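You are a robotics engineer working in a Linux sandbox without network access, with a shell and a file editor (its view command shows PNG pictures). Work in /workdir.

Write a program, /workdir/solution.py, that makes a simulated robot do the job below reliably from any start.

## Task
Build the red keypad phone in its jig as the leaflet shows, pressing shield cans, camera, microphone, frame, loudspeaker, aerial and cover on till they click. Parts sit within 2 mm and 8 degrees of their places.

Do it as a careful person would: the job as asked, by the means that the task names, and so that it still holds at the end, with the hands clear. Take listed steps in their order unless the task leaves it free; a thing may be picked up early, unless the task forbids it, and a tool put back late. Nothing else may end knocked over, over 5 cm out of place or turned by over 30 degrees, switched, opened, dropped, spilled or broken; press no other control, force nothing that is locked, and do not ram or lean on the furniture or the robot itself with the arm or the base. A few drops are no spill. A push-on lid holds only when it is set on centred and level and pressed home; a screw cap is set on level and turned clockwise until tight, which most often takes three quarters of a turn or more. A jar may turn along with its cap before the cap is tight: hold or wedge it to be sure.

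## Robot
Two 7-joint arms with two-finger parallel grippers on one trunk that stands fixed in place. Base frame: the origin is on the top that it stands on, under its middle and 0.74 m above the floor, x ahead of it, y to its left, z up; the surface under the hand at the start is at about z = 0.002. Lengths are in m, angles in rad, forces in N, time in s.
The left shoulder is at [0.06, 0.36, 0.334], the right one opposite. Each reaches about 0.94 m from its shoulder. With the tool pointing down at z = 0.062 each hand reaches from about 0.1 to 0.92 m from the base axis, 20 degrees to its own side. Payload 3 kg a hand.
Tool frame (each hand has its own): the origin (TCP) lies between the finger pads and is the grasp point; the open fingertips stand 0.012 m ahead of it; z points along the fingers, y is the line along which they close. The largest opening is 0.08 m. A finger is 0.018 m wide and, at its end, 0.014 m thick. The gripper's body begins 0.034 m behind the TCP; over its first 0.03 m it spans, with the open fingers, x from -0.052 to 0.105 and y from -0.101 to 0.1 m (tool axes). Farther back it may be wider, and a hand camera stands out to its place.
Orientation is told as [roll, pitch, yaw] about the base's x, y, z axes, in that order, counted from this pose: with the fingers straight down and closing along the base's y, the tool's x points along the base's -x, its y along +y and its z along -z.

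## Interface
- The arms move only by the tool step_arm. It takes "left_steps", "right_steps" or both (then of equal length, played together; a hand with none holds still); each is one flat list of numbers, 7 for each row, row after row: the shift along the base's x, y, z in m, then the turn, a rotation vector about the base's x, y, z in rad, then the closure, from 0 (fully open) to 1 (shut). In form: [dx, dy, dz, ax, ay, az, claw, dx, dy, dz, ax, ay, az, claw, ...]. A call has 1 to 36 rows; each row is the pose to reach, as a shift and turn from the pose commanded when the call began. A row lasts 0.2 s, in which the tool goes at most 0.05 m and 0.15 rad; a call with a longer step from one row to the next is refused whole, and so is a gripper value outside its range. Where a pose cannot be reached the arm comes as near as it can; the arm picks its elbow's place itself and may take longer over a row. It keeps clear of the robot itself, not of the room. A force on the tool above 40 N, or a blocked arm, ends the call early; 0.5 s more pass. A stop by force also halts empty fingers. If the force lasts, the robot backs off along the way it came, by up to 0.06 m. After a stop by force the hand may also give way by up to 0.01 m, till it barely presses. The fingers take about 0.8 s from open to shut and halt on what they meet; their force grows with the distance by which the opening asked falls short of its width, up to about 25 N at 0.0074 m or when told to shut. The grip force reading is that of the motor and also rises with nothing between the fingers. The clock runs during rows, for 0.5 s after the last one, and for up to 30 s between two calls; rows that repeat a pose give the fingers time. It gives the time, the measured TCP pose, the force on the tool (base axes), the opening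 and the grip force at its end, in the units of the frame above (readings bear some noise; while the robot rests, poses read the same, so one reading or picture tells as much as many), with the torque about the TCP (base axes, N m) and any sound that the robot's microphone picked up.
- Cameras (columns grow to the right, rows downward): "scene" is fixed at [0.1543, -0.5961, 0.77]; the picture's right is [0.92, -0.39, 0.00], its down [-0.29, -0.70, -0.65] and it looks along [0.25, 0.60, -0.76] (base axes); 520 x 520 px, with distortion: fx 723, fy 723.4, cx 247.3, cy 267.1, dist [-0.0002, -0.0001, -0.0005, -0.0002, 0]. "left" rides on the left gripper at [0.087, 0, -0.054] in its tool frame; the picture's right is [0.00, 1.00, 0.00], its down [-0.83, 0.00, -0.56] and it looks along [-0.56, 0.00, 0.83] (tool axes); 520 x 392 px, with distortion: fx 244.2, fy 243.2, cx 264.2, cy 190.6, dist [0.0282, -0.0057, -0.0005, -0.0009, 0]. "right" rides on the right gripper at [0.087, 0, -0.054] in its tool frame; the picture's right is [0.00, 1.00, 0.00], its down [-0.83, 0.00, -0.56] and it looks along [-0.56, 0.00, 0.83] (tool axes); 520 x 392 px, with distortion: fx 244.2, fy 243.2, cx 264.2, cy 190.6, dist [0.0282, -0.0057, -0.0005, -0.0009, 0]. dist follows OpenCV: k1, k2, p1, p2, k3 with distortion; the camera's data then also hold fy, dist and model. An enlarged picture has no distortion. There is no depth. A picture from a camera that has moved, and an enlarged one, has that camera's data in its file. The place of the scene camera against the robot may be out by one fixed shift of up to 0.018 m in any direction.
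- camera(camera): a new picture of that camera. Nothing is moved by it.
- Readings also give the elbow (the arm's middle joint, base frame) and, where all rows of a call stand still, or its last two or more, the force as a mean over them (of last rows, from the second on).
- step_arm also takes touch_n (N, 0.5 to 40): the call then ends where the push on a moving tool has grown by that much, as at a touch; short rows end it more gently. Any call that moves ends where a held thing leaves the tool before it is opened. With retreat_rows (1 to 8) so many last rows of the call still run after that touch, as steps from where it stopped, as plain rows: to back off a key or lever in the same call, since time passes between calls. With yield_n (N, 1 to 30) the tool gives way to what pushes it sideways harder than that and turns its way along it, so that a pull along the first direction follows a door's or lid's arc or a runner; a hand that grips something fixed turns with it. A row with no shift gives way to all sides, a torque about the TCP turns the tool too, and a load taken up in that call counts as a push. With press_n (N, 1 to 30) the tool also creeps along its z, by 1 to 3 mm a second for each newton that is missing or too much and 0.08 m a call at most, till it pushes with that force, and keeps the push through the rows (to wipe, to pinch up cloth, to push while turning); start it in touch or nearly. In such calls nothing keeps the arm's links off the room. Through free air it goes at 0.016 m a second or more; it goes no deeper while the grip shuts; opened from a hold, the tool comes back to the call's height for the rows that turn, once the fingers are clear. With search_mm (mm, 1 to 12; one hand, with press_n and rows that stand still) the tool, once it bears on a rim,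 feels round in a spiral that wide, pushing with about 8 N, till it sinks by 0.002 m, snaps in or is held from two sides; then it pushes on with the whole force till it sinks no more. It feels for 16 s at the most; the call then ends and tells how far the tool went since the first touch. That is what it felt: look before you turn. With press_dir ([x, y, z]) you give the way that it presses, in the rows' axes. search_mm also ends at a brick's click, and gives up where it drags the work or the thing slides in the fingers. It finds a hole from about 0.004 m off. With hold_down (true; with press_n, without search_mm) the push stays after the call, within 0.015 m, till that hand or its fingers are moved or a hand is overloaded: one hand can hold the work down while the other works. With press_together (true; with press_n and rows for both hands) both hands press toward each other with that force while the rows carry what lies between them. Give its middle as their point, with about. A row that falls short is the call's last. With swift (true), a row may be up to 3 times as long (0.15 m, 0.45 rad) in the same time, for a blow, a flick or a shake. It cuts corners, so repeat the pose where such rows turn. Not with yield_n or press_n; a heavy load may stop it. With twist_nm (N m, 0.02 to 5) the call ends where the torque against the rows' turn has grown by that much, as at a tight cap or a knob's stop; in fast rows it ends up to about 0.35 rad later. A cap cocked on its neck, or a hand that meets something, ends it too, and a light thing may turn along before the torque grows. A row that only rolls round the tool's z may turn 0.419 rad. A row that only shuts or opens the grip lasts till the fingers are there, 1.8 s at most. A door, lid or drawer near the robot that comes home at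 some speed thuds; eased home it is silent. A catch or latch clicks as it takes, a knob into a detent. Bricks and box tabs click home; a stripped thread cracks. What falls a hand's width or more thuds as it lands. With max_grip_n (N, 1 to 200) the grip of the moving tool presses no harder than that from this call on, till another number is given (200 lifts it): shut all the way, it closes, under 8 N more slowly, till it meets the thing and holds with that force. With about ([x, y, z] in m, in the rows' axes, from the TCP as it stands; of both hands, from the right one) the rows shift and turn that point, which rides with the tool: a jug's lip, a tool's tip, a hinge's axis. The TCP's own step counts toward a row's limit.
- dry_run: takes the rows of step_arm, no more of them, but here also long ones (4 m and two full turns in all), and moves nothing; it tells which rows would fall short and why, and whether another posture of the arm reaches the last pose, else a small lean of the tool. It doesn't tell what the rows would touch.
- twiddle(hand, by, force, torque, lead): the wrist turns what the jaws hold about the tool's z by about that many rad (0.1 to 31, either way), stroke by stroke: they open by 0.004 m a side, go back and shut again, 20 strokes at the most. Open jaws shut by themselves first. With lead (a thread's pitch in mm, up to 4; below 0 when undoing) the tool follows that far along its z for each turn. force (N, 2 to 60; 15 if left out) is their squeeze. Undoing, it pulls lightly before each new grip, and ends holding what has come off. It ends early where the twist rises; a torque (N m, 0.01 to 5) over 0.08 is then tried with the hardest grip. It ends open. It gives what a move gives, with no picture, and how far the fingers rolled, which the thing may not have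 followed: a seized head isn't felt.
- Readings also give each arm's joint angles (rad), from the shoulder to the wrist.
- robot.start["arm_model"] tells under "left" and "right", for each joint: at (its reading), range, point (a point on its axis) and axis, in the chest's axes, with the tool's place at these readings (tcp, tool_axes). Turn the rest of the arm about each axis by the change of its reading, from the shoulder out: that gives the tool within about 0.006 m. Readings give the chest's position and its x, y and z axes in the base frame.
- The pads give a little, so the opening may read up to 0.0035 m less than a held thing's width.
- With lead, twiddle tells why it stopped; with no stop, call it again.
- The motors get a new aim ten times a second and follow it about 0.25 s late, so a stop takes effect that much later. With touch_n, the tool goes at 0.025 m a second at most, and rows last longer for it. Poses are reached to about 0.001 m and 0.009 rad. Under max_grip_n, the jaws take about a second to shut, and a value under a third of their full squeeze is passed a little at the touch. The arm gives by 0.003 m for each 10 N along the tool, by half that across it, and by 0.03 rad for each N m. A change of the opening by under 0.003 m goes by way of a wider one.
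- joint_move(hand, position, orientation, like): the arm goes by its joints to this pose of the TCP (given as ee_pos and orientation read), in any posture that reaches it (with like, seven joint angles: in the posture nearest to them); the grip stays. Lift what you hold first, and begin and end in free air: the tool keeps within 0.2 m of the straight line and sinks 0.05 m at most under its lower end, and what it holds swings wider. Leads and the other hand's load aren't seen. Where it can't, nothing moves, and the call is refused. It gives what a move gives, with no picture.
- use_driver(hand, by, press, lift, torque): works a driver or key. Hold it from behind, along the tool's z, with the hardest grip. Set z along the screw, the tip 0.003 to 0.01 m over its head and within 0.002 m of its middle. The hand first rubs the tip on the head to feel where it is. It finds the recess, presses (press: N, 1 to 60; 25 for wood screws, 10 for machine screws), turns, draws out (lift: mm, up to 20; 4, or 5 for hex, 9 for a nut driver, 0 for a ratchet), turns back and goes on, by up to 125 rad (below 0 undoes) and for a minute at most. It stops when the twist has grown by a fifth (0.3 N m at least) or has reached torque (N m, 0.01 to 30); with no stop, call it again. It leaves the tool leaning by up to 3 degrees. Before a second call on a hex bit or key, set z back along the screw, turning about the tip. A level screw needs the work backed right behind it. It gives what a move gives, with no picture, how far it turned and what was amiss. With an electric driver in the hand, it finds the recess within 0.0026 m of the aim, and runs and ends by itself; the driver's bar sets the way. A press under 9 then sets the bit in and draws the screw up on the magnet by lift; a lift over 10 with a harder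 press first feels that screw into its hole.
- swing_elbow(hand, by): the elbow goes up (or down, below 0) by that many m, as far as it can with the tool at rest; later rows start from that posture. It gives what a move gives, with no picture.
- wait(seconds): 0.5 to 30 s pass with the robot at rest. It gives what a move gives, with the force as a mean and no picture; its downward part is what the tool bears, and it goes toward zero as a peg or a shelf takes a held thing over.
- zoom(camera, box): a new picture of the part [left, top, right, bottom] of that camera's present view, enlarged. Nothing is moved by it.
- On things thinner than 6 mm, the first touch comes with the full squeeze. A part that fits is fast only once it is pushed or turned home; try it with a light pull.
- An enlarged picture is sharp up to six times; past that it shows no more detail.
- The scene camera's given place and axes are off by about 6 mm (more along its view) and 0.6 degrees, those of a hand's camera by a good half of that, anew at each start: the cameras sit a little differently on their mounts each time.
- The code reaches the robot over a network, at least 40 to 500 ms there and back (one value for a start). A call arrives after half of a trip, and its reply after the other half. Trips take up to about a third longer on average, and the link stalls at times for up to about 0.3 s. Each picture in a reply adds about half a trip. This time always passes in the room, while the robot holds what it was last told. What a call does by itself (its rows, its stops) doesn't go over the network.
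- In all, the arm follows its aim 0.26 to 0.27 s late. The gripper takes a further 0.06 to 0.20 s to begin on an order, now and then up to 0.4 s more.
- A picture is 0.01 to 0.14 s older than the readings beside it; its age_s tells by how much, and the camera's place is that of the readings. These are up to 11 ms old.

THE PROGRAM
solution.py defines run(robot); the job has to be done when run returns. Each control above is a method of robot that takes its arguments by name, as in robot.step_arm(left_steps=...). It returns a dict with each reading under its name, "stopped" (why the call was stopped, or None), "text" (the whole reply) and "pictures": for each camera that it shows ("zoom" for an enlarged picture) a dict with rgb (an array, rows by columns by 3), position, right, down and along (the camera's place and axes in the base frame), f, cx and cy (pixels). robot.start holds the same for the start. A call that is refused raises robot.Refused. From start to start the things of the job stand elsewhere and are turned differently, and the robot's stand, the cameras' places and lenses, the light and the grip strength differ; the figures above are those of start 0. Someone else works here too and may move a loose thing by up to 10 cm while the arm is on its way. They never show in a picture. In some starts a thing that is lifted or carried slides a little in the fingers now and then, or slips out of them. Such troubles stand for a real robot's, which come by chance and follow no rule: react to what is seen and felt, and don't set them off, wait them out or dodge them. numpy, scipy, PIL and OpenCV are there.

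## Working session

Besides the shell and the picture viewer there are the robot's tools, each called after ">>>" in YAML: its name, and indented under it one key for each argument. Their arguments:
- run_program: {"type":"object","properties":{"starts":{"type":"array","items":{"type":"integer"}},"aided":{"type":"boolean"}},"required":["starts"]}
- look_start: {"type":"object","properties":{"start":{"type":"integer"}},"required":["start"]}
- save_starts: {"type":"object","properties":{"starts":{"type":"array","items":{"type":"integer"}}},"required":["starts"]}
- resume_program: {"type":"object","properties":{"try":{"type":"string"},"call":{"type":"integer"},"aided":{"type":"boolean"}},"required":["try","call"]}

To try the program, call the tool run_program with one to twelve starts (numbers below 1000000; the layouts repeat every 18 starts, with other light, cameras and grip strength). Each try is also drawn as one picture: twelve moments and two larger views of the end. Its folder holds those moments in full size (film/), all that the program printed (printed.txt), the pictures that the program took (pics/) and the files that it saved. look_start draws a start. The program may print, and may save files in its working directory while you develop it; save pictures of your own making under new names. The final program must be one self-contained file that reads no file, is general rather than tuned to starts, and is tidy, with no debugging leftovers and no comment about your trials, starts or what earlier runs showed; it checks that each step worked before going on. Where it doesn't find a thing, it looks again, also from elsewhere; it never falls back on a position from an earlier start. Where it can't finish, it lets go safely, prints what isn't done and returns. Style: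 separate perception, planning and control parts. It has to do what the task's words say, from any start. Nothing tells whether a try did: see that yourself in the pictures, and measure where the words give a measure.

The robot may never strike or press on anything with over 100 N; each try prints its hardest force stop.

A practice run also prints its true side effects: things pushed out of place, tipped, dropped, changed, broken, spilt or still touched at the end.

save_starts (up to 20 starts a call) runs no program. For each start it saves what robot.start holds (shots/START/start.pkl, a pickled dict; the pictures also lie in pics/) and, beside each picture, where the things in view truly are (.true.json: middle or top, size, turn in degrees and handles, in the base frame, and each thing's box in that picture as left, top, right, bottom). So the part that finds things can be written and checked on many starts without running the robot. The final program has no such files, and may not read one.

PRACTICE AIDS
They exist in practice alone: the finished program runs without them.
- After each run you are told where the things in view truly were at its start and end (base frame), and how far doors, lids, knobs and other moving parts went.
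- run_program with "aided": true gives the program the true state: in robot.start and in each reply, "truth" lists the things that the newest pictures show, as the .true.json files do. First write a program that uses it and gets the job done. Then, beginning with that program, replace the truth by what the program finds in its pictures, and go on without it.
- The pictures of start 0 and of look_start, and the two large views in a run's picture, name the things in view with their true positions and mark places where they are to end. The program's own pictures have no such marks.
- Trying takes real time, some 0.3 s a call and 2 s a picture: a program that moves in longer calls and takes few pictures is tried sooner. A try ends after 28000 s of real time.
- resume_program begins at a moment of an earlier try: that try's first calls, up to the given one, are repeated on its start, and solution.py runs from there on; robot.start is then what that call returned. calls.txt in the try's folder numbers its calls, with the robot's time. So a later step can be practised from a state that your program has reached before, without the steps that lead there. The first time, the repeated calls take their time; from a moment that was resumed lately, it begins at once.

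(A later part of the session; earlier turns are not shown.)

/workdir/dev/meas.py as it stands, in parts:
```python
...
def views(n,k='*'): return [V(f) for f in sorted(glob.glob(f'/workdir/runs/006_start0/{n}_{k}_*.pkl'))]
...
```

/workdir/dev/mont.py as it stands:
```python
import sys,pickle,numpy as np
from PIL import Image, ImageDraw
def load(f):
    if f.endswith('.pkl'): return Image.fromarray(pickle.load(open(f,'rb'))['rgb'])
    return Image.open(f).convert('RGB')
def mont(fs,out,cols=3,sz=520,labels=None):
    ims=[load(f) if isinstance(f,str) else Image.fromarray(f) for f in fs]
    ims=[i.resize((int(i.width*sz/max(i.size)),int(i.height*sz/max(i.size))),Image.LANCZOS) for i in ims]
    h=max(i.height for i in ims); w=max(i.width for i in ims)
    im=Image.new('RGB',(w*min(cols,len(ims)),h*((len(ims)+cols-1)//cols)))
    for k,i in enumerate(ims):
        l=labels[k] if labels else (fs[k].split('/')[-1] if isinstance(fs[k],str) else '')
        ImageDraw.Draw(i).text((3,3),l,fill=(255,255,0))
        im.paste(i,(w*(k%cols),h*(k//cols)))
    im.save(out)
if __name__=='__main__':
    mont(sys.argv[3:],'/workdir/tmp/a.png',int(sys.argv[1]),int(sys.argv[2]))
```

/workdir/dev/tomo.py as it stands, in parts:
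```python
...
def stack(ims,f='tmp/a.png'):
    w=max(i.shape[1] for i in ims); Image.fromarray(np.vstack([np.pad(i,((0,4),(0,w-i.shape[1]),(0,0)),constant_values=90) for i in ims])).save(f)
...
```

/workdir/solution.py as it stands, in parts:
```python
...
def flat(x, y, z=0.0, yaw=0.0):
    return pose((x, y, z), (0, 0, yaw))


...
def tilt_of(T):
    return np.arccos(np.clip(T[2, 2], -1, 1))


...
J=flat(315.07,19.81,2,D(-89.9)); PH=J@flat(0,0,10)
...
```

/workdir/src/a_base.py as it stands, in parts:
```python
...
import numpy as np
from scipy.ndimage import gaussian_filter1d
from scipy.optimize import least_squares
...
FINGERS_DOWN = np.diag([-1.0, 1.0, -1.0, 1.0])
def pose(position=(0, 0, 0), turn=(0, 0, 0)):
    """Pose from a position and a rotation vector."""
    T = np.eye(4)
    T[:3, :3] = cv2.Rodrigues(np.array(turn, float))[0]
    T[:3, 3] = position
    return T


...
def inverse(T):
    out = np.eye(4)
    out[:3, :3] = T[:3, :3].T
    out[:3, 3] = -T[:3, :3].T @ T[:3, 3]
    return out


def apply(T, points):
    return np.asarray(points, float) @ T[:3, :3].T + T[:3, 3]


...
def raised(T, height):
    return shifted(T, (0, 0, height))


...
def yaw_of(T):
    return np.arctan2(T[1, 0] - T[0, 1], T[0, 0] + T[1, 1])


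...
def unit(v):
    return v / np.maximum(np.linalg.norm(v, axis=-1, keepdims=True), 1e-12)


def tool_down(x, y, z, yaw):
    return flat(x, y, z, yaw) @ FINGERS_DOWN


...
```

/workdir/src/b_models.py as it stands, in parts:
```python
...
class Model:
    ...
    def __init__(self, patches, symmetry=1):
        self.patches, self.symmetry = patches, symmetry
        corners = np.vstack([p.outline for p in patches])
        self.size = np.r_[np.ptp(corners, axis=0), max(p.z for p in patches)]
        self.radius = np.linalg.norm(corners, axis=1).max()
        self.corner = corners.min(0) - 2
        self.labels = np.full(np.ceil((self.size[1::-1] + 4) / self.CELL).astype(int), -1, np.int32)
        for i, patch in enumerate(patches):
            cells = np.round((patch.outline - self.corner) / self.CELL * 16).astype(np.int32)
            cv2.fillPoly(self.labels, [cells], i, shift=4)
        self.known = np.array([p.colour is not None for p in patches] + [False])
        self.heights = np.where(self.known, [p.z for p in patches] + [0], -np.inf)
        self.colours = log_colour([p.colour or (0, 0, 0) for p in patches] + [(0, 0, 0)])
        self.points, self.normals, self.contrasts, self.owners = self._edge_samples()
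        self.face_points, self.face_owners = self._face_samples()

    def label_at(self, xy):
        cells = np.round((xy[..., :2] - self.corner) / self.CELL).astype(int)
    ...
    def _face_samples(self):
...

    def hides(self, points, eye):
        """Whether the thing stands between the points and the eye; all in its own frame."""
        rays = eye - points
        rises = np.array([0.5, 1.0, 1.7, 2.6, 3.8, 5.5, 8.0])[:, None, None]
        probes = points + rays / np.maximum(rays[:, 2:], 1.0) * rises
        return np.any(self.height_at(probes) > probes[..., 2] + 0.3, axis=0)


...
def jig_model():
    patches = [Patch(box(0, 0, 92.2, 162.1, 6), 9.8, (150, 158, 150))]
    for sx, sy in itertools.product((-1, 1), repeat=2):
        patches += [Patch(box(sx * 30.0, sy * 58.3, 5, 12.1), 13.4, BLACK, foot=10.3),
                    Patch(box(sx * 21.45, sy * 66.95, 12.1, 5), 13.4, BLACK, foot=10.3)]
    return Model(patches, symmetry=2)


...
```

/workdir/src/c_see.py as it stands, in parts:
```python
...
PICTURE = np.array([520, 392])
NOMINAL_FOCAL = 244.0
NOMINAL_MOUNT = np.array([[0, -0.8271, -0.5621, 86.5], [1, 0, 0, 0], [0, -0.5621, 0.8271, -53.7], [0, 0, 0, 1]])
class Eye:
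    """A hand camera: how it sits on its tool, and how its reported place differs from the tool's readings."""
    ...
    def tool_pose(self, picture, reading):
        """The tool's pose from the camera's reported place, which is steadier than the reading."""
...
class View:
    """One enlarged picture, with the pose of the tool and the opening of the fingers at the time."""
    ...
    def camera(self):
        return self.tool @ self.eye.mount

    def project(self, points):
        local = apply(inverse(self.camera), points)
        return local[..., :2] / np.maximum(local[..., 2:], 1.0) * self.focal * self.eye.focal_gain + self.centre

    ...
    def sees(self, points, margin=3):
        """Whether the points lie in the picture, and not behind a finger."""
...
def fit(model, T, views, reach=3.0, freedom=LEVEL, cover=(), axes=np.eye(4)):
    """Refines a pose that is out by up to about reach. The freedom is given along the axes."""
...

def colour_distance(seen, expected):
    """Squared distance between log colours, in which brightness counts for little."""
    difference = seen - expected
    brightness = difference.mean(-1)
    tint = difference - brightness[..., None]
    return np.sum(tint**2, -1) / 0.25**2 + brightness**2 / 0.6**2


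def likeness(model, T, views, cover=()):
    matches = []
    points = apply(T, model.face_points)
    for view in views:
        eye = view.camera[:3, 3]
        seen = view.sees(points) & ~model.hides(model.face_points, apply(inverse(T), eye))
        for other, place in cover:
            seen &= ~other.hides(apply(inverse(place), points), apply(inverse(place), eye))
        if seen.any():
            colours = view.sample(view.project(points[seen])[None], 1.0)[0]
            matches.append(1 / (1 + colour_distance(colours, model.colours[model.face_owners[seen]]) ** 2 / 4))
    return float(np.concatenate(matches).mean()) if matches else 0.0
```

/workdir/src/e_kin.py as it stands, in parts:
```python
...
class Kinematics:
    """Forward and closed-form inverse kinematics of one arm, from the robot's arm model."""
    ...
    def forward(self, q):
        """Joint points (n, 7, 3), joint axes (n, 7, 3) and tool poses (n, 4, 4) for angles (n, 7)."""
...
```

```bash
cd /workdir && cat > src/f_plan.py <<'E'
# ======================================================================================
# Planning: keeping clear. Arms are balls; all clearances are counted beyond a margin.
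# ======================================================================================

TIP = 12.3  # from the TCP to the fingertips
TRAVEL_HEIGHT = 55.0  # of the TCP: the fingertips then clear all that lies flat on the bench
ROOM_MARGIN, SELF_MARGIN = 10.0, 30.0
HAND_BALLS = np.array([(0, y, -68, 35) for y in (-68, -34, 0, 34, 68)]
                      + [(86, 0, -62, 24), (55, 0, -88, 20), (0, 0, -125, 50), (0, 0, -165, 50), (0, 0, -235, 50)])
FINGER_BALLS = np.array([(0, y, z, 16) for y in (-42, 0, 42) for z in (-22, -2)])


class Room:
    """The walls, and a height map of what stands tall on the bench."""

    CELL = 10.0
    CORNER = np.array([0.0, -1000.0, 0.0])
    SHAPE = (100, 200, 42)

    def __init__(self):
        self.ground = np.moveaxis(np.indices(self.SHAPE[:2]), 0, -1) * self.CELL + self.CORNER[:2]
        self.far_wall = self.left_wall = self.heights = self.distances = None

    def furnish(self, far_wall, left_wall, heights):
        self.far_wall, self.left_wall, self.heights = far_wall, left_wall, heights
        free = np.arange(self.SHAPE[2]) * self.CELL >= heights[..., None]
        self.distances = (distance_transform_edt(free) - 0.5) * self.CELL

    def distance(self, points):
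        cells = np.moveaxis((points - self.CORNER) / self.CELL, -1, 0)
        things = map_coordinates(self.distances, cells, order=1, mode="nearest")
        return np.minimum(things, np.minimum(self.far_wall - points[..., 0], self.left_wall - points[..., 1]))


def gaps(a, b):
    """Least distance between two sets of balls (n, k, 4), for each of the n postures."""
    apart = np.linalg.norm(a[:, :, None, :3] - b[:, None, :, :3], axis=-1)
    return (apart - a[:, :, None, 3] - b[:, None, :, 3]).min((1, 2))


class Planner:
    """Chooses postures for one arm, and ways between them."""

    def __init__(self, kinematics, room, mast):
        self.kinematics, self.room = kinematics, room
        x, y, top = kinematics.shoulder
        self.stand = np.array([(x, y, top - depth, 72 if depth > 200 else 58) for depth in range(0, 330, 40)]
                              + [(*mast[:2] + [shift, 0], z, 30) for z in range(20, 700, 45) for shift in (0, 30)])[None]
        self.other = np.full((1, 1, 4), [0, 0, 1e4, 0])
        self.load = np.zeros((0, 4))
        self.random = np.random.default_rng(0)

    def balls(self, q):
        """Balls (n, k, 4) of the upper arm, of the forearm with the hand, and of the fingers; and the tool poses."""
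        points, axes, tools = self.kinematics.forward(q)
        shoulder, upper, elbow, wrist = (points[:, i] for i in (1, 2, 3, 4))

        def ball(centre, radius):
            return np.c_[centre, np.full(len(centre), radius)]

        def carried(local):
            centres = np.einsum("nij,kj->nki", tools[:, :3, :3], local[:, :3]) + tools[:, None, :3, 3]
            return np.dstack([centres, np.tile(local[:, 3], (len(tools), 1))])

        inner = [ball(joint + side * axes[:, i], 62) for joint, i in ((shoulder, 1), (elbow, 3)) for side in (-60, 60)]
        inner += [ball(shoulder + share * (upper - shoulder), 62) for share in (0.4, 0.7)]
        outer = [ball(wrist + share * (elbow - wrist), 60) for share in (0, 0.55, 0.75)]
        outer += [ball(wrist + share * (elbow - wrist) - 72 * axes[:, 5], 52) for share in (0, 0.25)]
        outer = np.concatenate([np.stack(outer, 1), carried(HAND_BALLS)], axis=1)
        return np.stack(inner, 1), outer, carried(np.vstack([FINGER_BALLS, self.load])), tools

    def body(self, q):
        return np.concatenate([*self.balls(q)[:3], self.stand[:, :9]], axis=1)

    def clearance(self, q):
        """Clearances (n, 2) from the room and from the robot itself, and the tool poses."""
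        inner, outer, fingers, tools = self.balls(q)
        whole = np.concatenate([inner, outer, fingers], axis=1)
        room = (self.room.distance(whole[..., :3]) - whole[..., 3]).min(1)
        room = np.minimum(room, (outer[..., 2] - outer[..., 3]).min(1) - 10)
        hand = np.concatenate([outer[:, 5:], fingers], axis=1)
        own = [gaps(whole[:, 6:], self.stand), gaps(hand, inner[:, [0, 1, 4, 5]]) + 15,
               gaps(inner[:, 2:], self.stand[:, 9:]), gaps(whole, self.other)]
        return np.c_[room - ROOM_MARGIN, np.min(own, axis=0) - SELF_MARGIN], tools

    def postures(self, T):
        """The clear postures that reach T, and how awkward each is."""
        q = self.kinematics.postures(T)
        joint_room = self.kinematics.joint_room(q)
        q, joint_room = q[joint_room > 0.03], joint_room[joint_room > 0.03]
        if not len(q):
            return q, np.zeros(0)
        clear = self.clearance(q)[0].min(1)
        elbow = self.kinematics.forward(q)[0][:, 3] - self.kinematics.shoulder
        outward = unit((T[:3, 3] - self.kinematics.shoulder) * [1, 1, 0])
        cost = (np.abs(np.cross(outward, elbow)[:, 2]) / 100 + np.maximum(60 - elbow[:, 2], 0) / 50
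                + 4 * np.maximum(1 - joint_room / 0.25, 0) ** 2 + 4 * np.maximum(1 - clear / 35, 0) ** 2
                + 0.5 * np.abs(q[:, 4]) + np.maximum(np.abs(q[:, 2]) - 0.8, 0))
        return q[clear > 0], cost[clear > 0]

    def rate(self, poses):
        """Postures for the first pose from which the others follow by short moves, and the cost of each."""
        q, cost = self.postures(poses[-1])
        for T in poses[-2::-1]:
            if not len(q):
                break
            before, own = self.postures(T)
            step = np.abs(before[:, None] - q).max(-1)
            onward = np.where(step < 0.45, cost + 3 * step, np.inf).min(1)
            q, cost = before[onward < np.inf], ((own + onward) / 2)[onward < np.inf]
        return q, cost

    def effort(self, poses):
        return self.rate(poses)[1].min(initial=np.inf)

    def is_free(self, start, goal, stray):
        """Whether turning the joints evenly keeps clear, stays high, and keeps near the straight line."""
        shares = np.linspace(0, 1, int(np.abs(goal - start).max() / 0.04) + 3)[:, None]
        clear, tools = self.clearance(start + shares * (goal - start))
        path = tools[:, :3, 3]
        off_line = np.linalg.norm(path - path[0] - shares * (path[-1] - path[0]), axis=1)
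        return (np.all(clear > np.minimum(clear[[0, -1]].min(0), 0) - 1) and off_line.max() < stray
                and path[:, 2].min() > max(min(path[0, 2], path[-1, 2]) - 40, min(TRAVEL_HEIGHT, *path[[0, -1], 2]) - 4)
                and (-tools[:, 2, 2]).min() > min(-tools[0, 2, 2], -tools[-1, 2, 2], 0.8) - 0.1)

    def route(self, start, goal, depth=3, spread=0.0):
        """Postures that lead to the goal, found by putting in halfway postures; None where there are none."""
        if self.is_free(start, goal, 60 + spread):
            return [goal]
        if not depth:
            return None
        middle = (start + goal) / 2
        first, halfway, last = self.kinematics.forward([start, middle, goal])[2]
        spot = (first[:2, 3] + last[:2, 3] + 2 * halfway[:2, 3]) / 4 + self.random.normal(0, spread, 2)
        height = max((first[2, 3] + last[2, 3]) / 2, TRAVEL_HEIGHT + 4) + abs(self.random.normal(0, 1.5 * spread))
        q, cost = self.postures(tool_down(*spot, height, yaw_of(halfway @ FINGERS_DOWN)))
        if not len(q):
            return None
        via = q[np.argmin(np.linalg.norm(q - middle, axis=1) + 0.15 * cost)]
        there = self.route(start, via, depth - 1, spread / 2)
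        onward = there and self.route(via, goal, depth - 1, spread / 2)
        return onward and there + onward

    def routes(self, start, poses):
        """Ways to the first of the poses, the likeliest first."""
        goals, cost = self.rate(poses)
        cost = cost + 0.6 * np.linalg.norm(goals - start, axis=1)
        for _ in range(4):
            if not np.isfinite(cost).any():
                return
            goal = goals[cost.argmin()]
            for spread in np.r_[0, np.geomspace(10, 160, 30)]:
                way = self.route(start, goal, spread=spread)
                if way:
                    yield way
                    break
            cost[np.abs(goals - goal).max(1) < 0.3] = np.inf
E
cat > src/g_hand.py <<'E'
# ======================================================================================
# Control
# ======================================================================================

FULL_OPENING = 80.2


class Trouble(Exception):
    """A step did not work; the job looks again and tries anew."""


class Link:
    """Makes the calls to the robot, and keeps the latest readings and what was heard."""

    def __init__(self, robot):
        self.robot, self.reply, self.sounds = robot, robot.start, []

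    def call(self, control, **arguments):
        reply = getattr(self.robot, control)(**arguments)
        self.sounds += [sound.strip() for sound in (reply.get("heard") or "").split(",") if sound]
        if "clock" in reply and "left_ee_pos" in reply:
            self.reply = reply
        return reply


class Hand:
    """One arm with its gripper and camera."""

    def __init__(self, side, link, room):
        self.side, self.link = side, link
        chest = np.eye(4)
        chest[:3, :3] = Rotation.from_matrix(np.array(link.reply["chest axes"]).T).as_matrix()
        chest[:3, 3] = 1000 * np.array(link.reply["chest position"])
        self.planner = Planner(Kinematics(link.reply["arm_model"][side], chest), room, chest[:3, 3])
        self.eye = Eye()
        self.asked_opening = FULL_OPENING

    def reading(self, name):
        return np.array(self.link.reply[f"{self.side}_{name}"])

    @property
    def joints(self):
        return self.reading("joint angles")

    @property
    def tool(self):
        turn = Rotation.from_euler("xyz", self.reading("orientation")).as_rotvec()
        return pose(1000 * self.reading("ee_pos"), turn) @ FINGERS_DOWN

    @property
    def yaw(self):
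        return yaw_of(self.tool @ FINGERS_DOWN)

    @property
    def opening(self):
        return 1000 * float(self.reading("width"))

    @property
    def push(self):
        return float(self.reading("contact_force")[2])

    def rows(self, shifts, openings=None, **options):
        """Runs rows of shifts from the present pose, without turning."""
        openings = np.broadcast_to(self.asked_opening if openings is None else openings, len(shifts))
        rows = np.c_[np.array(shifts) / 1000, np.zeros((len(shifts), 3)), np.clip(1 - openings / FULL_OPENING, 0, 1)]
        self.asked_opening = openings[-1]
        return self.link.call("step_arm", **{f"{self.side}_steps": rows.ravel().tolist()}, **options)["stopped"]

    def shift(self, shift, pace=45.0, **options):
        """Moves in a straight line, by the pace in each row. Tells why it stopped, if it did."""
        count = int(np.linalg.norm(shift) / pace) + 1
        return self.rows(np.arange(1, count + 1)[:, None] / count * np.array(shift), **options)

    def set_opening(self, opening, rows=1):
        if abs(opening - self.asked_opening) > 0.5:
            self.rows(np.zeros((rows, 3)), np.linspace(self.opening, min(opening, FULL_OPENING), rows + 1)[1:])

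    def move_joints(self, T, like):
        """One even turn of the joints. False if the robot refuses it."""
        orientation = Rotation.from_matrix((T @ FINGERS_DOWN)[:3, :3]).as_euler("xyz")
        try:
            reply = self.link.call("joint_move", hand=self.side, position=(T[:3, 3] / 1000).tolist(),
                                   orientation=orientation.tolist(), like=np.array(like).tolist())
        except self.link.robot.Refused as refusal:
            log("refused", refusal)
            return False
        if reply["stopped"]:
            raise Trouble(reply["stopped"])
        return True

    def move_near(self, T):
        """A short move that keeps the arm's posture."""
        if not self.move_joints(T, self.joints):
            stopped = self.shift(T[:3, 3] - self.tool[:3, 3], pace=5)
            if stopped:
                raise Trouble(stopped)

    def rise(self):
        if self.tool[2, 3] < TRAVEL_HEIGHT - 6:
            self.move_near(raised(self.tool, TRAVEL_HEIGHT - self.tool[2, 3]))

    def go(self, *poses):
        """Travels to the first pose, in a posture from which the others can be reached."""
        self.rise()
        for _ in range(3):
            start = self.joints
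            for way in self.planner.routes(start, poses):
                tools = list(self.planner.kinematics.forward(way[:-1])[2]) if len(way) > 1 else []
                if all(self.move_joints(T, q) for T, q in zip(tools + [poses[0]], way)):
                    return
                if np.abs(self.joints - start).max() > 0.05:
                    break
            else:
                break
        raise Trouble(f"the {self.side} hand finds no way")

    def settle(self, T, tolerance=0.35, tries=6):
        """Moves to a near pose, anew until the arm happens to land within the tolerance."""
        for attempt in range(tries):
            if attempt:
                self.move_near(raised(T, 2.5))
            self.move_near(T)
            if np.abs(self.steady_tool()[:3, 3] - T[:3, 3]).max() < tolerance + 0.03 * attempt:
                return

    def steady_tool(self):
        return self.zoom(PICTURE / 2, 6).tool

    def zoom(self, middle, power):
        half = PICTURE / 2 / power
        middle = np.clip(middle, half, PICTURE - half)
        box = np.clip(np.r_[middle - half, middle + half], 0, np.tile(PICTURE, 2))
        picture = self.link.call("zoom", camera=self.side, box=box.tolist())["pictures"]["zoom"]
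        return View(picture, self.eye, self.eye.tool_pose(picture, self.tool), self.opening)

    def look(self, point, radius):
        """A picture of a ball round the point."""
        local = apply(inverse(self.tool @ self.eye.mount), point)
        middle = PICTURE / 2 + NOMINAL_FOCAL * local[:2] / local[2]
        return self.zoom(middle, np.clip(PICTURE[1] / 2 * local[2] / NOMINAL_FOCAL / (radius + 0.03 * local[2]), 1, 6))
E
sed -i 's/from scipy.ndimage import gaussian_filter1d/from scipy.ndimage import distance_transform_edt, gaussian_filter1d, map_coordinates/' src/a_base.py
python - <<'E'
import pickle,glob,numpy as np
for k in range(0,18):
    s=pickle.load(open('/workdir/shots/%d/start.pkl'%k,'rb')); print(k,[(round(s['pictures'][h]['f'],1),round(s['pictures'][h]['fy'],1),round(s['pictures'][h]['cx'],1),round(s['pictures'][h]['cy'],1),s['pictures'][h]['dist'][0]) for h in('left','right')])
E
```

```text
0 [(244.2, 243.2, 264.2, 190.6, np.float64(0.0282)), (244.2, 243.2, 264.2, 190.6, np.float64(0.0282))]
1 [(244.2, 243.2, 264.2, 190.6, np.float64(0.0282)), (244.2, 243.2, 264.2, 190.6, np.float64(0.0282))]
2 [(244.2, 243.2, 264.2, 190.6, np.float64(0.0282)), (244.2, 243.2, 264.2, 190.6, np.float64(0.0282))]
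3 [(244.2, 243.2, 264.2, 190.6, np.float64(0.0282)), (244.2, 243.2, 264.2, 190.6, np.float64(0.0282))]
4 [(244.2, 243.2, 264.2, 190.6, np.float64(0.0282)), (244.2, 243.2, 264.2, 190.6, np.float64(0.0282))]
5 [(244.2, 243.2, 264.2, 190.6, np.float64(0.0282)), (244.2, 243.2, 264.2, 190.6, np.float64(0.0282))]
6 [(244.2, 243.2, 264.2, 190.6, np.float64(0.0282)), (244.2, 243.2, 264.2, 190.6, np.float64(0.0282))]
7 [(244.2, 243.2, 264.2, 190.6, np.float64(0.0282)), (244.2, 243.2, 264.2, 190.6, np.float64(0.0282))]
8 [(244.2, 243.2, 264.2, 190.6, np.float64(0.0282)), (244.2, 243.2, 264.2, 190.6, np.float64(0.0282))]
9 [(244.2, 243.2, 264.2, 190.6, np.float64(0.0282)), (244.2, 243.2, 264.2, 190.6, np.float64(0.0282))]
10 [(244.2, 243.2, 264.2, 190.6, np.float64(0.0282)), (244.2, 243.2, 264.2, 190.6, np.float64(0.0282))]
11 [(244.2, 243.2, 264.2, 190.6, np.float64(0.0282)), (244.2, 243.2, 264.2, 190.6, np.float64(0.0282))]
12 [(244.2, 243.2, 264.2, 190.6, np.float64(0.0282)), (244.2, 243.2, 264.2, 190.6, np.float64(0.0282))]
13 [(244.2, 243.2, 264.2, 190.6, np.float64(0.0282)), (244.2, 243.2, 264.2, 190.6, np.float64(0.0282))]
14 [(244.2, 243.2, 264.2, 190.6, np.float64(0.0282)), (244.2, 243.2, 264.2, 190.6, np.float64(0.0282))]
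15 [(244.2, 243.2, 264.2, 190.6, np.float64(0.0282)), (244.2, 243.2, 264.2, 190.6, np.float64(0.0282))]
16 [(244.2, 243.2, 264.2, 190.6, np.float64(0.0282)), (244.2, 243.2, 264.2, 190.6, np.float64(0.0282))]
17 [(244.2, 243.2, 264.2, 190.6, np.float64(0.0282)), (244.2, 243.2, 264.2, 190.6, np.float64(0.0282))]
```

```bash
cd /workdir && cat > src/d_find.py <<'E'
# ======================================================================================
# Perception: searching for a model anywhere in the pictures from one camera place
# ======================================================================================


class Sheet:
    """The pictures from one camera place, laid out on a level plane. Rows run along y, columns along x."""

    PLANE = 10.0
    DIRECTIONS = 8

    def __init__(self, views, middle, half_size, cell):
        self.views, self.cell, self.eye = views, cell, views[0].camera[:3, 3]
        self.corner = np.array(middle[:2]) - half_size
        size = np.ceil(2 * np.broadcast_to(half_size, 2) / cell / 8).astype(int) * 8
        self.image, self.valid = np.zeros((*size[::-1], 3), np.float32), np.zeros(size[::-1], bool)
        corners = np.float32([(0, 0), (size[0], 0), size, (0, size[1])]) / 4 + np.float32(size) * 3 / 8
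        coarse = self.ground(np.moveaxis(np.mgrid[3.5:size[1]:8, 3.5:size[0]:8][::-1], 0, -1))
        for view in views:
            seen = np.kron(view.sees(coarse, margin=6), np.ones((8, 8), bool))
            warp = cv2.getPerspectiveTransform(corners, np.float32(view.project(self.ground(corners))))
            self.image[seen] = cv2.warpPerspective(view.image, warp, tuple(map(int, size)), borderMode=cv2.BORDER_REPLICATE,
                                                   flags=cv2.INTER_LINEAR | cv2.WARP_INVERSE_MAP)[seen]
            self.valid |= seen
        self.levels = {}

    def ground(self, cells):
        xy = self.corner + cells * self.cell
        return np.concatenate([xy, np.full((*xy.shape[:-1], 1), self.PLANE)], axis=-1)

    def level(self, shrink):
        """The sheet at a coarser scale, and per direction how clear an edge lies at or next to each cell."""
        if shrink not in self.levels:
            image = cv2.resize(self.image, None, fx=1 / shrink, fy=1 / shrink, interpolation=cv2.INTER_AREA)
            valid = cv2.erode(np.uint8(self.valid[::shrink, ::shrink]), np.ones((3, 3)))
            gx, gy = (cv2.Sobel(image, cv2.CV_32F, k, 1 - k, scale=1 / 8) for k in (1, 0))
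            xx, xy, yy = ((a * b).sum(-1) for a, b in ((gx, gx), (gx, gy), (gy, gy)))
            edges = []
            for angle in np.arange(self.DIRECTIONS) * 2 * np.pi / self.DIRECTIONS:
                along = (xx - yy) * np.float32(np.cos(angle)) + 2 * xy * np.float32(np.sin(angle))
                edge = np.maximum(along / (xx + yy + 0.045**2), 0) * valid
                edges.append(np.uint8(40 * edge + 60 * cv2.dilate(edge, np.ones((3, 3)))))
            self.levels[shrink] = image, valid, edges
        return self.levels[shrink]

    def search(self, model, rest, count=4, slanted=False):
        """The likeliest poses of a thing whose underside is at about the height rest, with their scores."""
        shrink = int(np.clip(2 ** np.round(np.log2(model.radius / 22 / self.cell)), 1, 8)) * (1 + slanted)
        image, valid, edges = self.level(shrink)
        cell = self.cell * shrink
        top = rest + model.patches[0].z
        scale = (self.eye[2] - self.PLANE) / (self.eye[2] - top) / cell
        pad = int(1.3 * model.radius * scale) + 2
        points, normals, spots, colours = model.template
        shades, shade_of = np.unique(colours, axis=0, return_inverse=True)
        faces = [np.uint8(100 * colour_match(image, shade) * valid) for shade in shades]
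        edges, faces = ([np.pad(m, pad).astype(np.uint16) for m in maps] for maps in (edges, faces))
        rows, columns = valid.shape

        def total(maps, which, offsets):
            sums = np.zeros((rows, columns), np.uint16)
            for k, (x, y) in zip(which, np.round(offsets * scale).astype(int) + pad):
                sums += maps[k][y:y + rows, x:x + columns]
            return sums.astype(np.float32) / (100 * len(which))

        period = 2 * np.pi / model.symmetry if model.symmetry else 1e-3
        turns = np.linspace(0, period, int(period * model.radius * scale / 2.2) + 1, endpoint=False)
        warps = [flat(0, 0, 0, turn)[:2, :2] for turn in turns]
        if slanted:
            axes = [np.array([np.cos(a), np.sin(a)]) for a in np.arange(8) * np.pi / 8]
            warps = [(np.eye(2) + stretch * np.outer(axis, axis)) @ warp
                     for warp in warps for axis in axes for stretch in (-0.38, -0.2, 0.14)]
        best, chosen = np.zeros((rows, columns), np.float32), np.zeros((rows, columns), int)
        for i, warp in enumerate(warps):
            facing = normals @ np.linalg.inv(warp)
            directions = np.round(np.arctan2(facing[:, 1], facing[:, 0]) / np.pi * self.DIRECTIONS).astype(int)
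            score = total(edges, directions % self.DIRECTIONS, points @ warp.T)
            score *= total(faces, shade_of.ravel(), spots @ warp.T)
            better = score > best
            best[better], chosen[better] = score[better], i
        found = []
        for _ in range(count):
            row, column = np.unravel_index(best.argmax(), best.shape)
            spot = self.ground(np.array([column, row]) * shrink + (shrink - 1) / 2)
            found += [(float(best[row, column]), T) for T in self._poses(model, spot, top, warps[chosen[row, column]])]
            cv2.circle(best, (int(column), int(row)), int(0.6 * model.radius * scale) + 1, 0, -1)
        return found

    def _poses(self, model, spot, top, warp):
        """The poses in which the top face appears at the spot with this warp: one if level, else two."""
        ray = (spot - self.eye) / (spot[2] - self.eye[2])
        middle = self.eye + ray * (top - self.eye[2])
        if np.allclose(warp.T @ warp, np.eye(2)):
            return [flat(*middle[:2], top - model.patches[0].z, np.arctan2(warp[1, 0], warp[0, 0]))]
        along = unit(ray)
        across = np.vstack([warp, [0, 0]])
        across -= np.outer(along, along @ across)
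        _, sizes, axes = np.linalg.svd(across)
        poses = []
        for sign in (-1, 1):
            x, y = (across / sizes[0] + sign * np.sqrt(1 - (sizes[1] / sizes[0]) ** 2) * np.outer(along, axes[1])).T
            T = np.eye(4)
            T[:3, :3] = np.array([x, y, np.cross(x, y)]).T
            T[:3, 3] = middle + ray * model.radius * np.sin(tilt_of(T)) * 0.6 - T[:3, 2] * model.patches[0].z
            poses.append(T)
        return poses
E
python - <<'E'
import re
p='/workdir/src/c_see.py'; s=open(p).read()
old=s[s.index('def colour_distance'):s.index('def likeness')]
new='''def colour_match(seen, expected):
    """0 to 1: how alike two log colours are. Brightness counts for little."""
    difference = seen - expected
    brightness = difference.mean(-1)
    tint = difference - brightness[..., None]
    return 1 / (1 + (np.sum(tint**2, -1) / 0.25**2 + brightness**2 / 0.6**2) ** 2 / 4)


'''
s=s.replace(old,new).replace("matches.append(1 / (1 + colour_distance(colours, model.colours[model.face_owners[seen]]) ** 2 / 4))","matches.append(colour_match(colours, model.colours[model.face_owners[seen]]))")
open(p,'w').write(s)
p='/workdir/src/b_models.py'; s=open(p).read()
s=s.replace('''        self.face_points, self.face_owners = self._face_samples()
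''','''        self.face_points, self.face_owners = self._face_samples()
        self.template = self._template()
''')
s=s.replace('''    def hides(self''','''    def _template(self):
        """A few edge points with their normals, and a few face points with their colours, for a coarse search."""
        def spread(chosen, count):
            chosen = np.flatnonzero(chosen)
            return chosen[np.unique(np.linspace(0, len(chosen) - 1, count).astype(int))] if len(chosen) else chosen

        upper = np.array([self.patches[i].foot != z for i, z in zip(self.owners, self.points[:, 2])])
        broad = np.array([np.ptp(p.outline, axis=0).min() > self.radius / 20 + 0.45 for p in self.patches])
        marked = (self.contrasts.any(1) | ~self.known[self.owners]) & broad[self.owners]
        edges = np.r_[spread(upper & (self.owners == 0), 36), spread(upper & marked, 24)]
        shades, shade_of = np.unique(self.colours[self.face_owners], axis=0, return_inverse=True)
        shares = np.sqrt(np.bincount(shade_of.ravel()))
        faces = np.concatenate([spread(shade_of.ravel() == i, round(24 * share / shares.sum()))
                                for i, share in enumerate(shares)])
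        return (self.points[edges, :2], self.normals[edges, :2], self.face_points[faces, :2],
                self.colours[self.face_owners[faces]])

    def hides(self''')
open(p,'w').write(s)
E
cat > dev/build.sh <<'E'
#!/bin/bash
# dev/build.sh [extra files] : concatenates src (a..g unless ALL=1) + dev helpers + extras into solution.py
cd /workdir; cat src/[a-z]_*.py dev/devlog.py "$@" > solution.py; python -m py_compile solution.py
E
chmod +x dev/build.sh
cat > dev/devlog.py <<'E'


import pickle, time
np.set_printoptions(suppress=True,linewidth=170,precision=2)
D=np.radians
def desc(T): return '%.2f %.2f %.2f yaw %.1f tilt %.1f'%(*T[:3,3],np.degrees(yaw_of(T)),np.degrees(tilt_of(T)))
def log(*a): print(*a)
E
cat > tmp/r.py <<'E'
BENCH=dict(far_wall=425,left_wall=525,leaflet=170)
def wedge(room,foot): return np.clip((room.ground[...,0]-foot)*1.4,0,275)
def station(x,y,z,yaw):
    T=flat(0,0,0,yaw)@pose(turn=(0,D(24),0))@FINGERS_DOWN
    T[:3,3]=np.array([x,y,z])-apply(T,NOMINAL_MOUNT[:3,3]); return T
def run(robot):
    link=Link(robot); room=Room(); H=[Hand(s,link,room) for s in('left','right')]; truth={}
    c0=link.call
    def call(c,**a):
        r=c0(c,**a)
        for t in r.get('truth') or []: truth[t['name']]=t
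        return r
    link.call=call
    p=[h.tool[:3,3] for h in H]
    for h in H:
        h.shift((min(0,400-h.tool[0,3]),0,380-h.tool[2,3]))
    room.furnish(690,p[0][1]+150,wedge(room,430))
    def park(h,o):
        sh=h.planner.kinematics.shoulder; s=np.sign(sh[1]); h.planner.other=o.planner.body(o.joints); best=None
        for a in (60,45,30,15,0,-15):
            T=tool_down(sh[0]+320*np.cos(D(a)),sh[1]+s*320*np.sin(D(a)),430,s*D(a))
            if h.planner.effort([T])<1.5: best=T; break
        if np.linalg.norm(best[:3,3]-h.tool[:3,3])>20: h.go(best)
        o.planner.other=h.planner.body(h.joints)
    out=[]; cur=[None]
    def visit(x,y):
        opts=[]
        for h in H:
            h.planner.other=np.full((1,1,4),[0,0,1e4,0])
            for dx in (0,30):
                for yaw in (0,-25,25):
                    T=station(x+dx,y,340,D(yaw)); opts.append((h.planner.effort([T])+dx/30+abs(yaw)/30+(h is not cur[0])*1+np.linalg.norm(T[:2,3]-h.planner.kinematics.shoulder[:2])/300,h.side,h,T))
        c,_,h,T=min(opts,key=lambda o:o[0]); o=H[h is H[0]]; park(o,h); cur[0]=h; t=time.time(); h.go(T); print('station',round(x),round(y),h.side,'%.2f'%c,h.joints,'%.1f'%(time.time()-t))
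        vs=[h.zoom(np.array([u,v]),2.6) for u in(166,358) for v in (76,218)]; w=h.zoom(PICTURE/2,1.0)
        out.append(dict(side=h.side,views=[dict(rgb=np.uint8(np.clip(np.exp(v.image)-19.5,0,255)),f=v.focal,cx=v.centre[0],cy=v.centre[1],tool=v.tool,width=v.opening/1000) for v in vs+[w]])); return vs
    vs=visit(250,(p[0][1]+p[1][1])/2+50); m=jig_model(); sh=Sheet(vs,vs[0].camera[:3,3],np.array([200,290]),.55); c=sh.search(m,2,2); f=fit(m,c[0][1],vs,4); print('jig',[round(s,2) for s,T in c],desc(f.pose),f.support,f.likeness); J=f.pose[:2,3]
    room.furnish(J[0]+425,J[1]+525,wedge(room,J[0]+170))
    for dx,dy in((130,-30),(130,250),(-70,250),(-70,-310),(130,-310)): visit(J[0]+dx,J[1]+dy)
    pickle.dump(dict(J=f.pose,st=out,truth=truth,start={k:v for k,v in robot.start.items() if k!='pictures'}),open('survey.pkl','wb'))
E
dev/build.sh tmp/r.py; sed -i 's/\[a-e\]_/[a-z]_/' dev/lib.py; echo "def log(*a): print(*a)" >> dev/lib.py; python - <<'E'
import sys; sys.path.insert(0,'/workdir/dev')
from lib import *
T=flat(0,0,0,0)@pose(turn=(0,D(24),0))@FINGERS_DOWN; print(T[:3,2],(T@NOMINAL_MOUNT)[:3,2])
E
```

```text
[-0.41  0.   -0.91] [ 0.18  0.   -0.98]
```

>>> run_program:
  starts: [0,4]
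  aided: true

```text
start 0: the program crashed; ended at 3 s after 2 calls; force stops 0; side effects: none; picture: runs/025_start0/film.png
truly, at the start (base frame, m): front shell middle [0.536, 0.316, 0.006], turned -115.0 degrees; keypad middle [0.234, 0.167, 0.015], turned -111.0 degrees; display middle [0.267, 0.24, 0.015], turned -118.0 degrees; earpiece middle [0.33, -0.062, 0.015], turned -91.0 degrees; circuit board middle [0.3, 0.315, 0.015], turned -112.0 degrees; vibration motor middle [0.282, -0.153, 0.015], turned -91.0 degrees; earphone jack middle [0.281, -0.197, 0.016], turned -91.0 degrees; torch module middle [0.236, -0.058, 0.016], turned -91.0 degrees; sim card middle [0.233, -0.184, 0.013], turned -91.0 degrees; phone battery middle [0.421, -0.309, 0.006], turned 176.0 degrees; large shield can middle [0.353, -0.278, 0.003], turned -134.0 degrees; small shield can middle [0.328, -0.156, 0.012], turned -91.0 degrees; phone camera middle [0.327, -0.198, 0.016], turned -91.0 degrees; microphone middle [0.284, -0.057, 0.014], turned -91.0 degrees; inner frame middle [0.44, 0.156, 0.005], turned -2.0 degrees; round loudspeaker middle [0.283, -0.103, 0.016], turned -91.0 degrees
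truly, at the end (base frame, m): front shell middle [0.536, 0.316, 0.006], turned -115.0 degrees; keypad middle [0.234, 0.167, 0.015], turned -111.0 degrees; display middle [0.267, 0.24, 0.015], turned -118.0 degrees; earpiece middle [0.33, -0.062, 0.015], turned -91.0 degrees; circuit board middle [0.3, 0.315, 0.015], turned -112.0 degrees; vibration motor middle [0.282, -0.153, 0.015], turned -91.0 degrees; earphone jack middle [0.281, -0.197, 0.016], turned -91.0 degrees; torch module middle [0.236, -0.058, 0.016], turned -91.0 degrees; sim card middle [0.233, -0.184, 0.013], turned -91.0 degrees; phone battery middle [0.421, -0.309, 0.006], turned 176.0 degrees; large shield can middle [0.353, -0.278, 0.003], turned -134.0 degrees; small shield can middle [0.328, -0.156, 0.012], turned -91.0 degrees; phone camera middle [0.327, -0.198, 0.016], turned -91.0 degrees; microphone middle [0.284, -0.057, 0.014], turned -91.0 degrees; inner frame middle [0.44, 0.156, 0.005], turned -2.0 degrees; round loudspeaker middle [0.283, -0.103, 0.016], turned -91.0 degrees
Traceback (most recent call last):
  File "solution.py", line 1094, in run
    vs=visit(250,(p[0][1]+p[1][1])/2+50); m=jig_model(); sh=Sheet(vs,vs[0].camera[:3,3],np.array([200,290]),.55); c=sh.search(m,2,2); f=fit(m,c[0][1],vs,4); print('jig',[round(s,2) for s,T in c],desc(f.pose),f.support,f.likeness); J=f.pose[:2,3]
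  File "solution.py", line 1091, in visit
    c,_,h,T=min(opts,key=lambda o:o[0]); o=H[h is H[0]]; park(o,h); cur[0]=h; t=time.time(); h.go(T); print('station',round(x),round(y),h.side,'%.2f'%c,h.joints,'%.1f'%(time.time()-t))
                                                         ~~~~^^^^^
  File "solution.py", line 1081, in park
    if np.linalg.norm(best[:3,3]-h.tool[:3,3])>20: h.go(best)
                      ~~~~^^^^^^
TypeError: 'NoneType' object is not subscriptable

start 4: the program ran to its end; ended at 29 s after 42 calls; force stops 0; side effects: none; picture: runs/025_start4/film.png
truly, at the start (base frame, m): front shell middle [0.452, 0.708, 0.006], turned 133.0 degrees; earpiece middle [0.193, 0.27, 0.015], turned -75.0 degrees; earphone jack middle [0.183, 0.126, 0.016], turned -75.0 degrees; torch module middle [0.101, 0.248, 0.016], turned -75.0 degrees; sim card middle [0.133, 0.126, 0.013], turned -75.0 degrees; phone battery middle [0.443, 0.084, 0.006], turned -72.0 degrees; large shield can middle [0.144, 0.09, 0.006], turned -41.0 degrees; small shield can middle [0.217, 0.179, 0.012], turned -75.0 degrees; inner frame middle [0.38, 0.409, 0.005], turned 7.0 degrees; round loudspeaker middle [0.159, 0.217, 0.016], turned -75.0 degrees; aerial middle [0.117, 0.188, 0.015], turned -75.0 degrees; back cover middle [0.398, 0.231, 0.008], turned -8.0 degrees; leaflet middle [0.552, 0.355, 0.135], turned -90.0 degrees; eyecup middle [0.435, -0.08, 0.012], turned -90.0 degrees; pillar middle [0.345, -0.095, 0.086], turned -90.0 degrees; clamp knob middle [0.315, 0.0, 0.014], turned -90.0 degrees
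truly, at the end (base frame, m): front shell middle [0.452, 0.708, 0.006], turned 133.0 degrees; earpiece middle [0.193, 0.27, 0.015], turned -75.0 degrees; earphone jack middle [0.183, 0.126, 0.016], turned -75.0 degrees; torch module middle [0.101, 0.248, 0.016], turned -75.0 degrees; sim card middle [0.133, 0.126, 0.013], turned -75.0 degrees; phone battery middle [0.443, 0.084, 0.006], turned -72.0 degrees; large shield can middle [0.144, 0.09, 0.006], turned -41.0 degrees; small shield can middle [0.217, 0.179, 0.012], turned -75.0 degrees; phone camera middle [0.227, 0.138, 0.016], turned -75.0 degrees; inner frame middle [0.38, 0.409, 0.005], turned 7.0 degrees; round loudspeaker middle [0.159, 0.217, 0.016], turned -75.0 degrees; aerial middle [0.117, 0.188, 0.015], turned -75.0 degrees; back cover middle [0.398, 0.231, 0.008], turned -8.0 degrees; pillar middle [0.345, -0.095, 0.086], turned -90.0 degrees; eyecup middle [0.435, -0.08, 0.012], turned -90.0 degrees; clamp knob middle [0.315, 0.0, 0.014], turned -90.0 degrees
station 250 333 left 1.94 [ 0.05 -0.58  0.04  2.79  0.05  1.35  0.06] 0.5
jig [0.96, 0.64] 265.55 370.30 2.00 yaw 90.2 tilt 0.0 0.5189364540253143 0.9841530323028564
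station 396 340 left 1.39 [ 0.23 -0.12 -0.18  2.37  0.    1.31  0.05] 0.6
station 396 620 left 1.77 [-0.39  0.07 -0.12  2.14 -0.2   1.3  -0.42] 0.9
station 196 620 left 1.27 [-0.82 -0.41  0.04  2.68 -0.3   1.19 -0.63] 0.8
station 196 60 left 1.36 [ 0.86 -0.32 -0.01  2.6   0.34  1.17  0.67] 1.6
station 396 60 left 1.87 [0.54 0.13 0.03 2.07 0.22 1.31 0.47] 0.6
```

```bash
cd /workdir
python - <<'E'
s=open('/workdir/tmp/r.py').read()
s=s.replace("room.furnish(690,p[0][1]+150,","room.furnish(690,max(p[0][1]+150,530),")
a=s.index("        for a in (60,45"); b=s.index("        if np.linalg.norm(best")
s=s[:a]+"""        Ts={a:tool_down(sh[0]+320*np.cos(D(a)),sh[1]+s*320*np.sin(D(a)),430,s*D(a)) for a in (60,45,30,15,0,-15)}
        best=Ts[min(Ts,key=lambda a:h.planner.effort([Ts[a]])-a/30)]
"""+s[b:]
s=s.replace("print('station',round(x),round(y),h.side,'%.2f'%c,h.joints,'%.1f'%(time.time()-t))","print(h.side[0],end=' ')")
open('/workdir/tmp/r.py','w').write(s)
E
cp tmp/r.py dev/r_survey.py; dev/build.sh tmp/r.py
```

```text
(no output)
```

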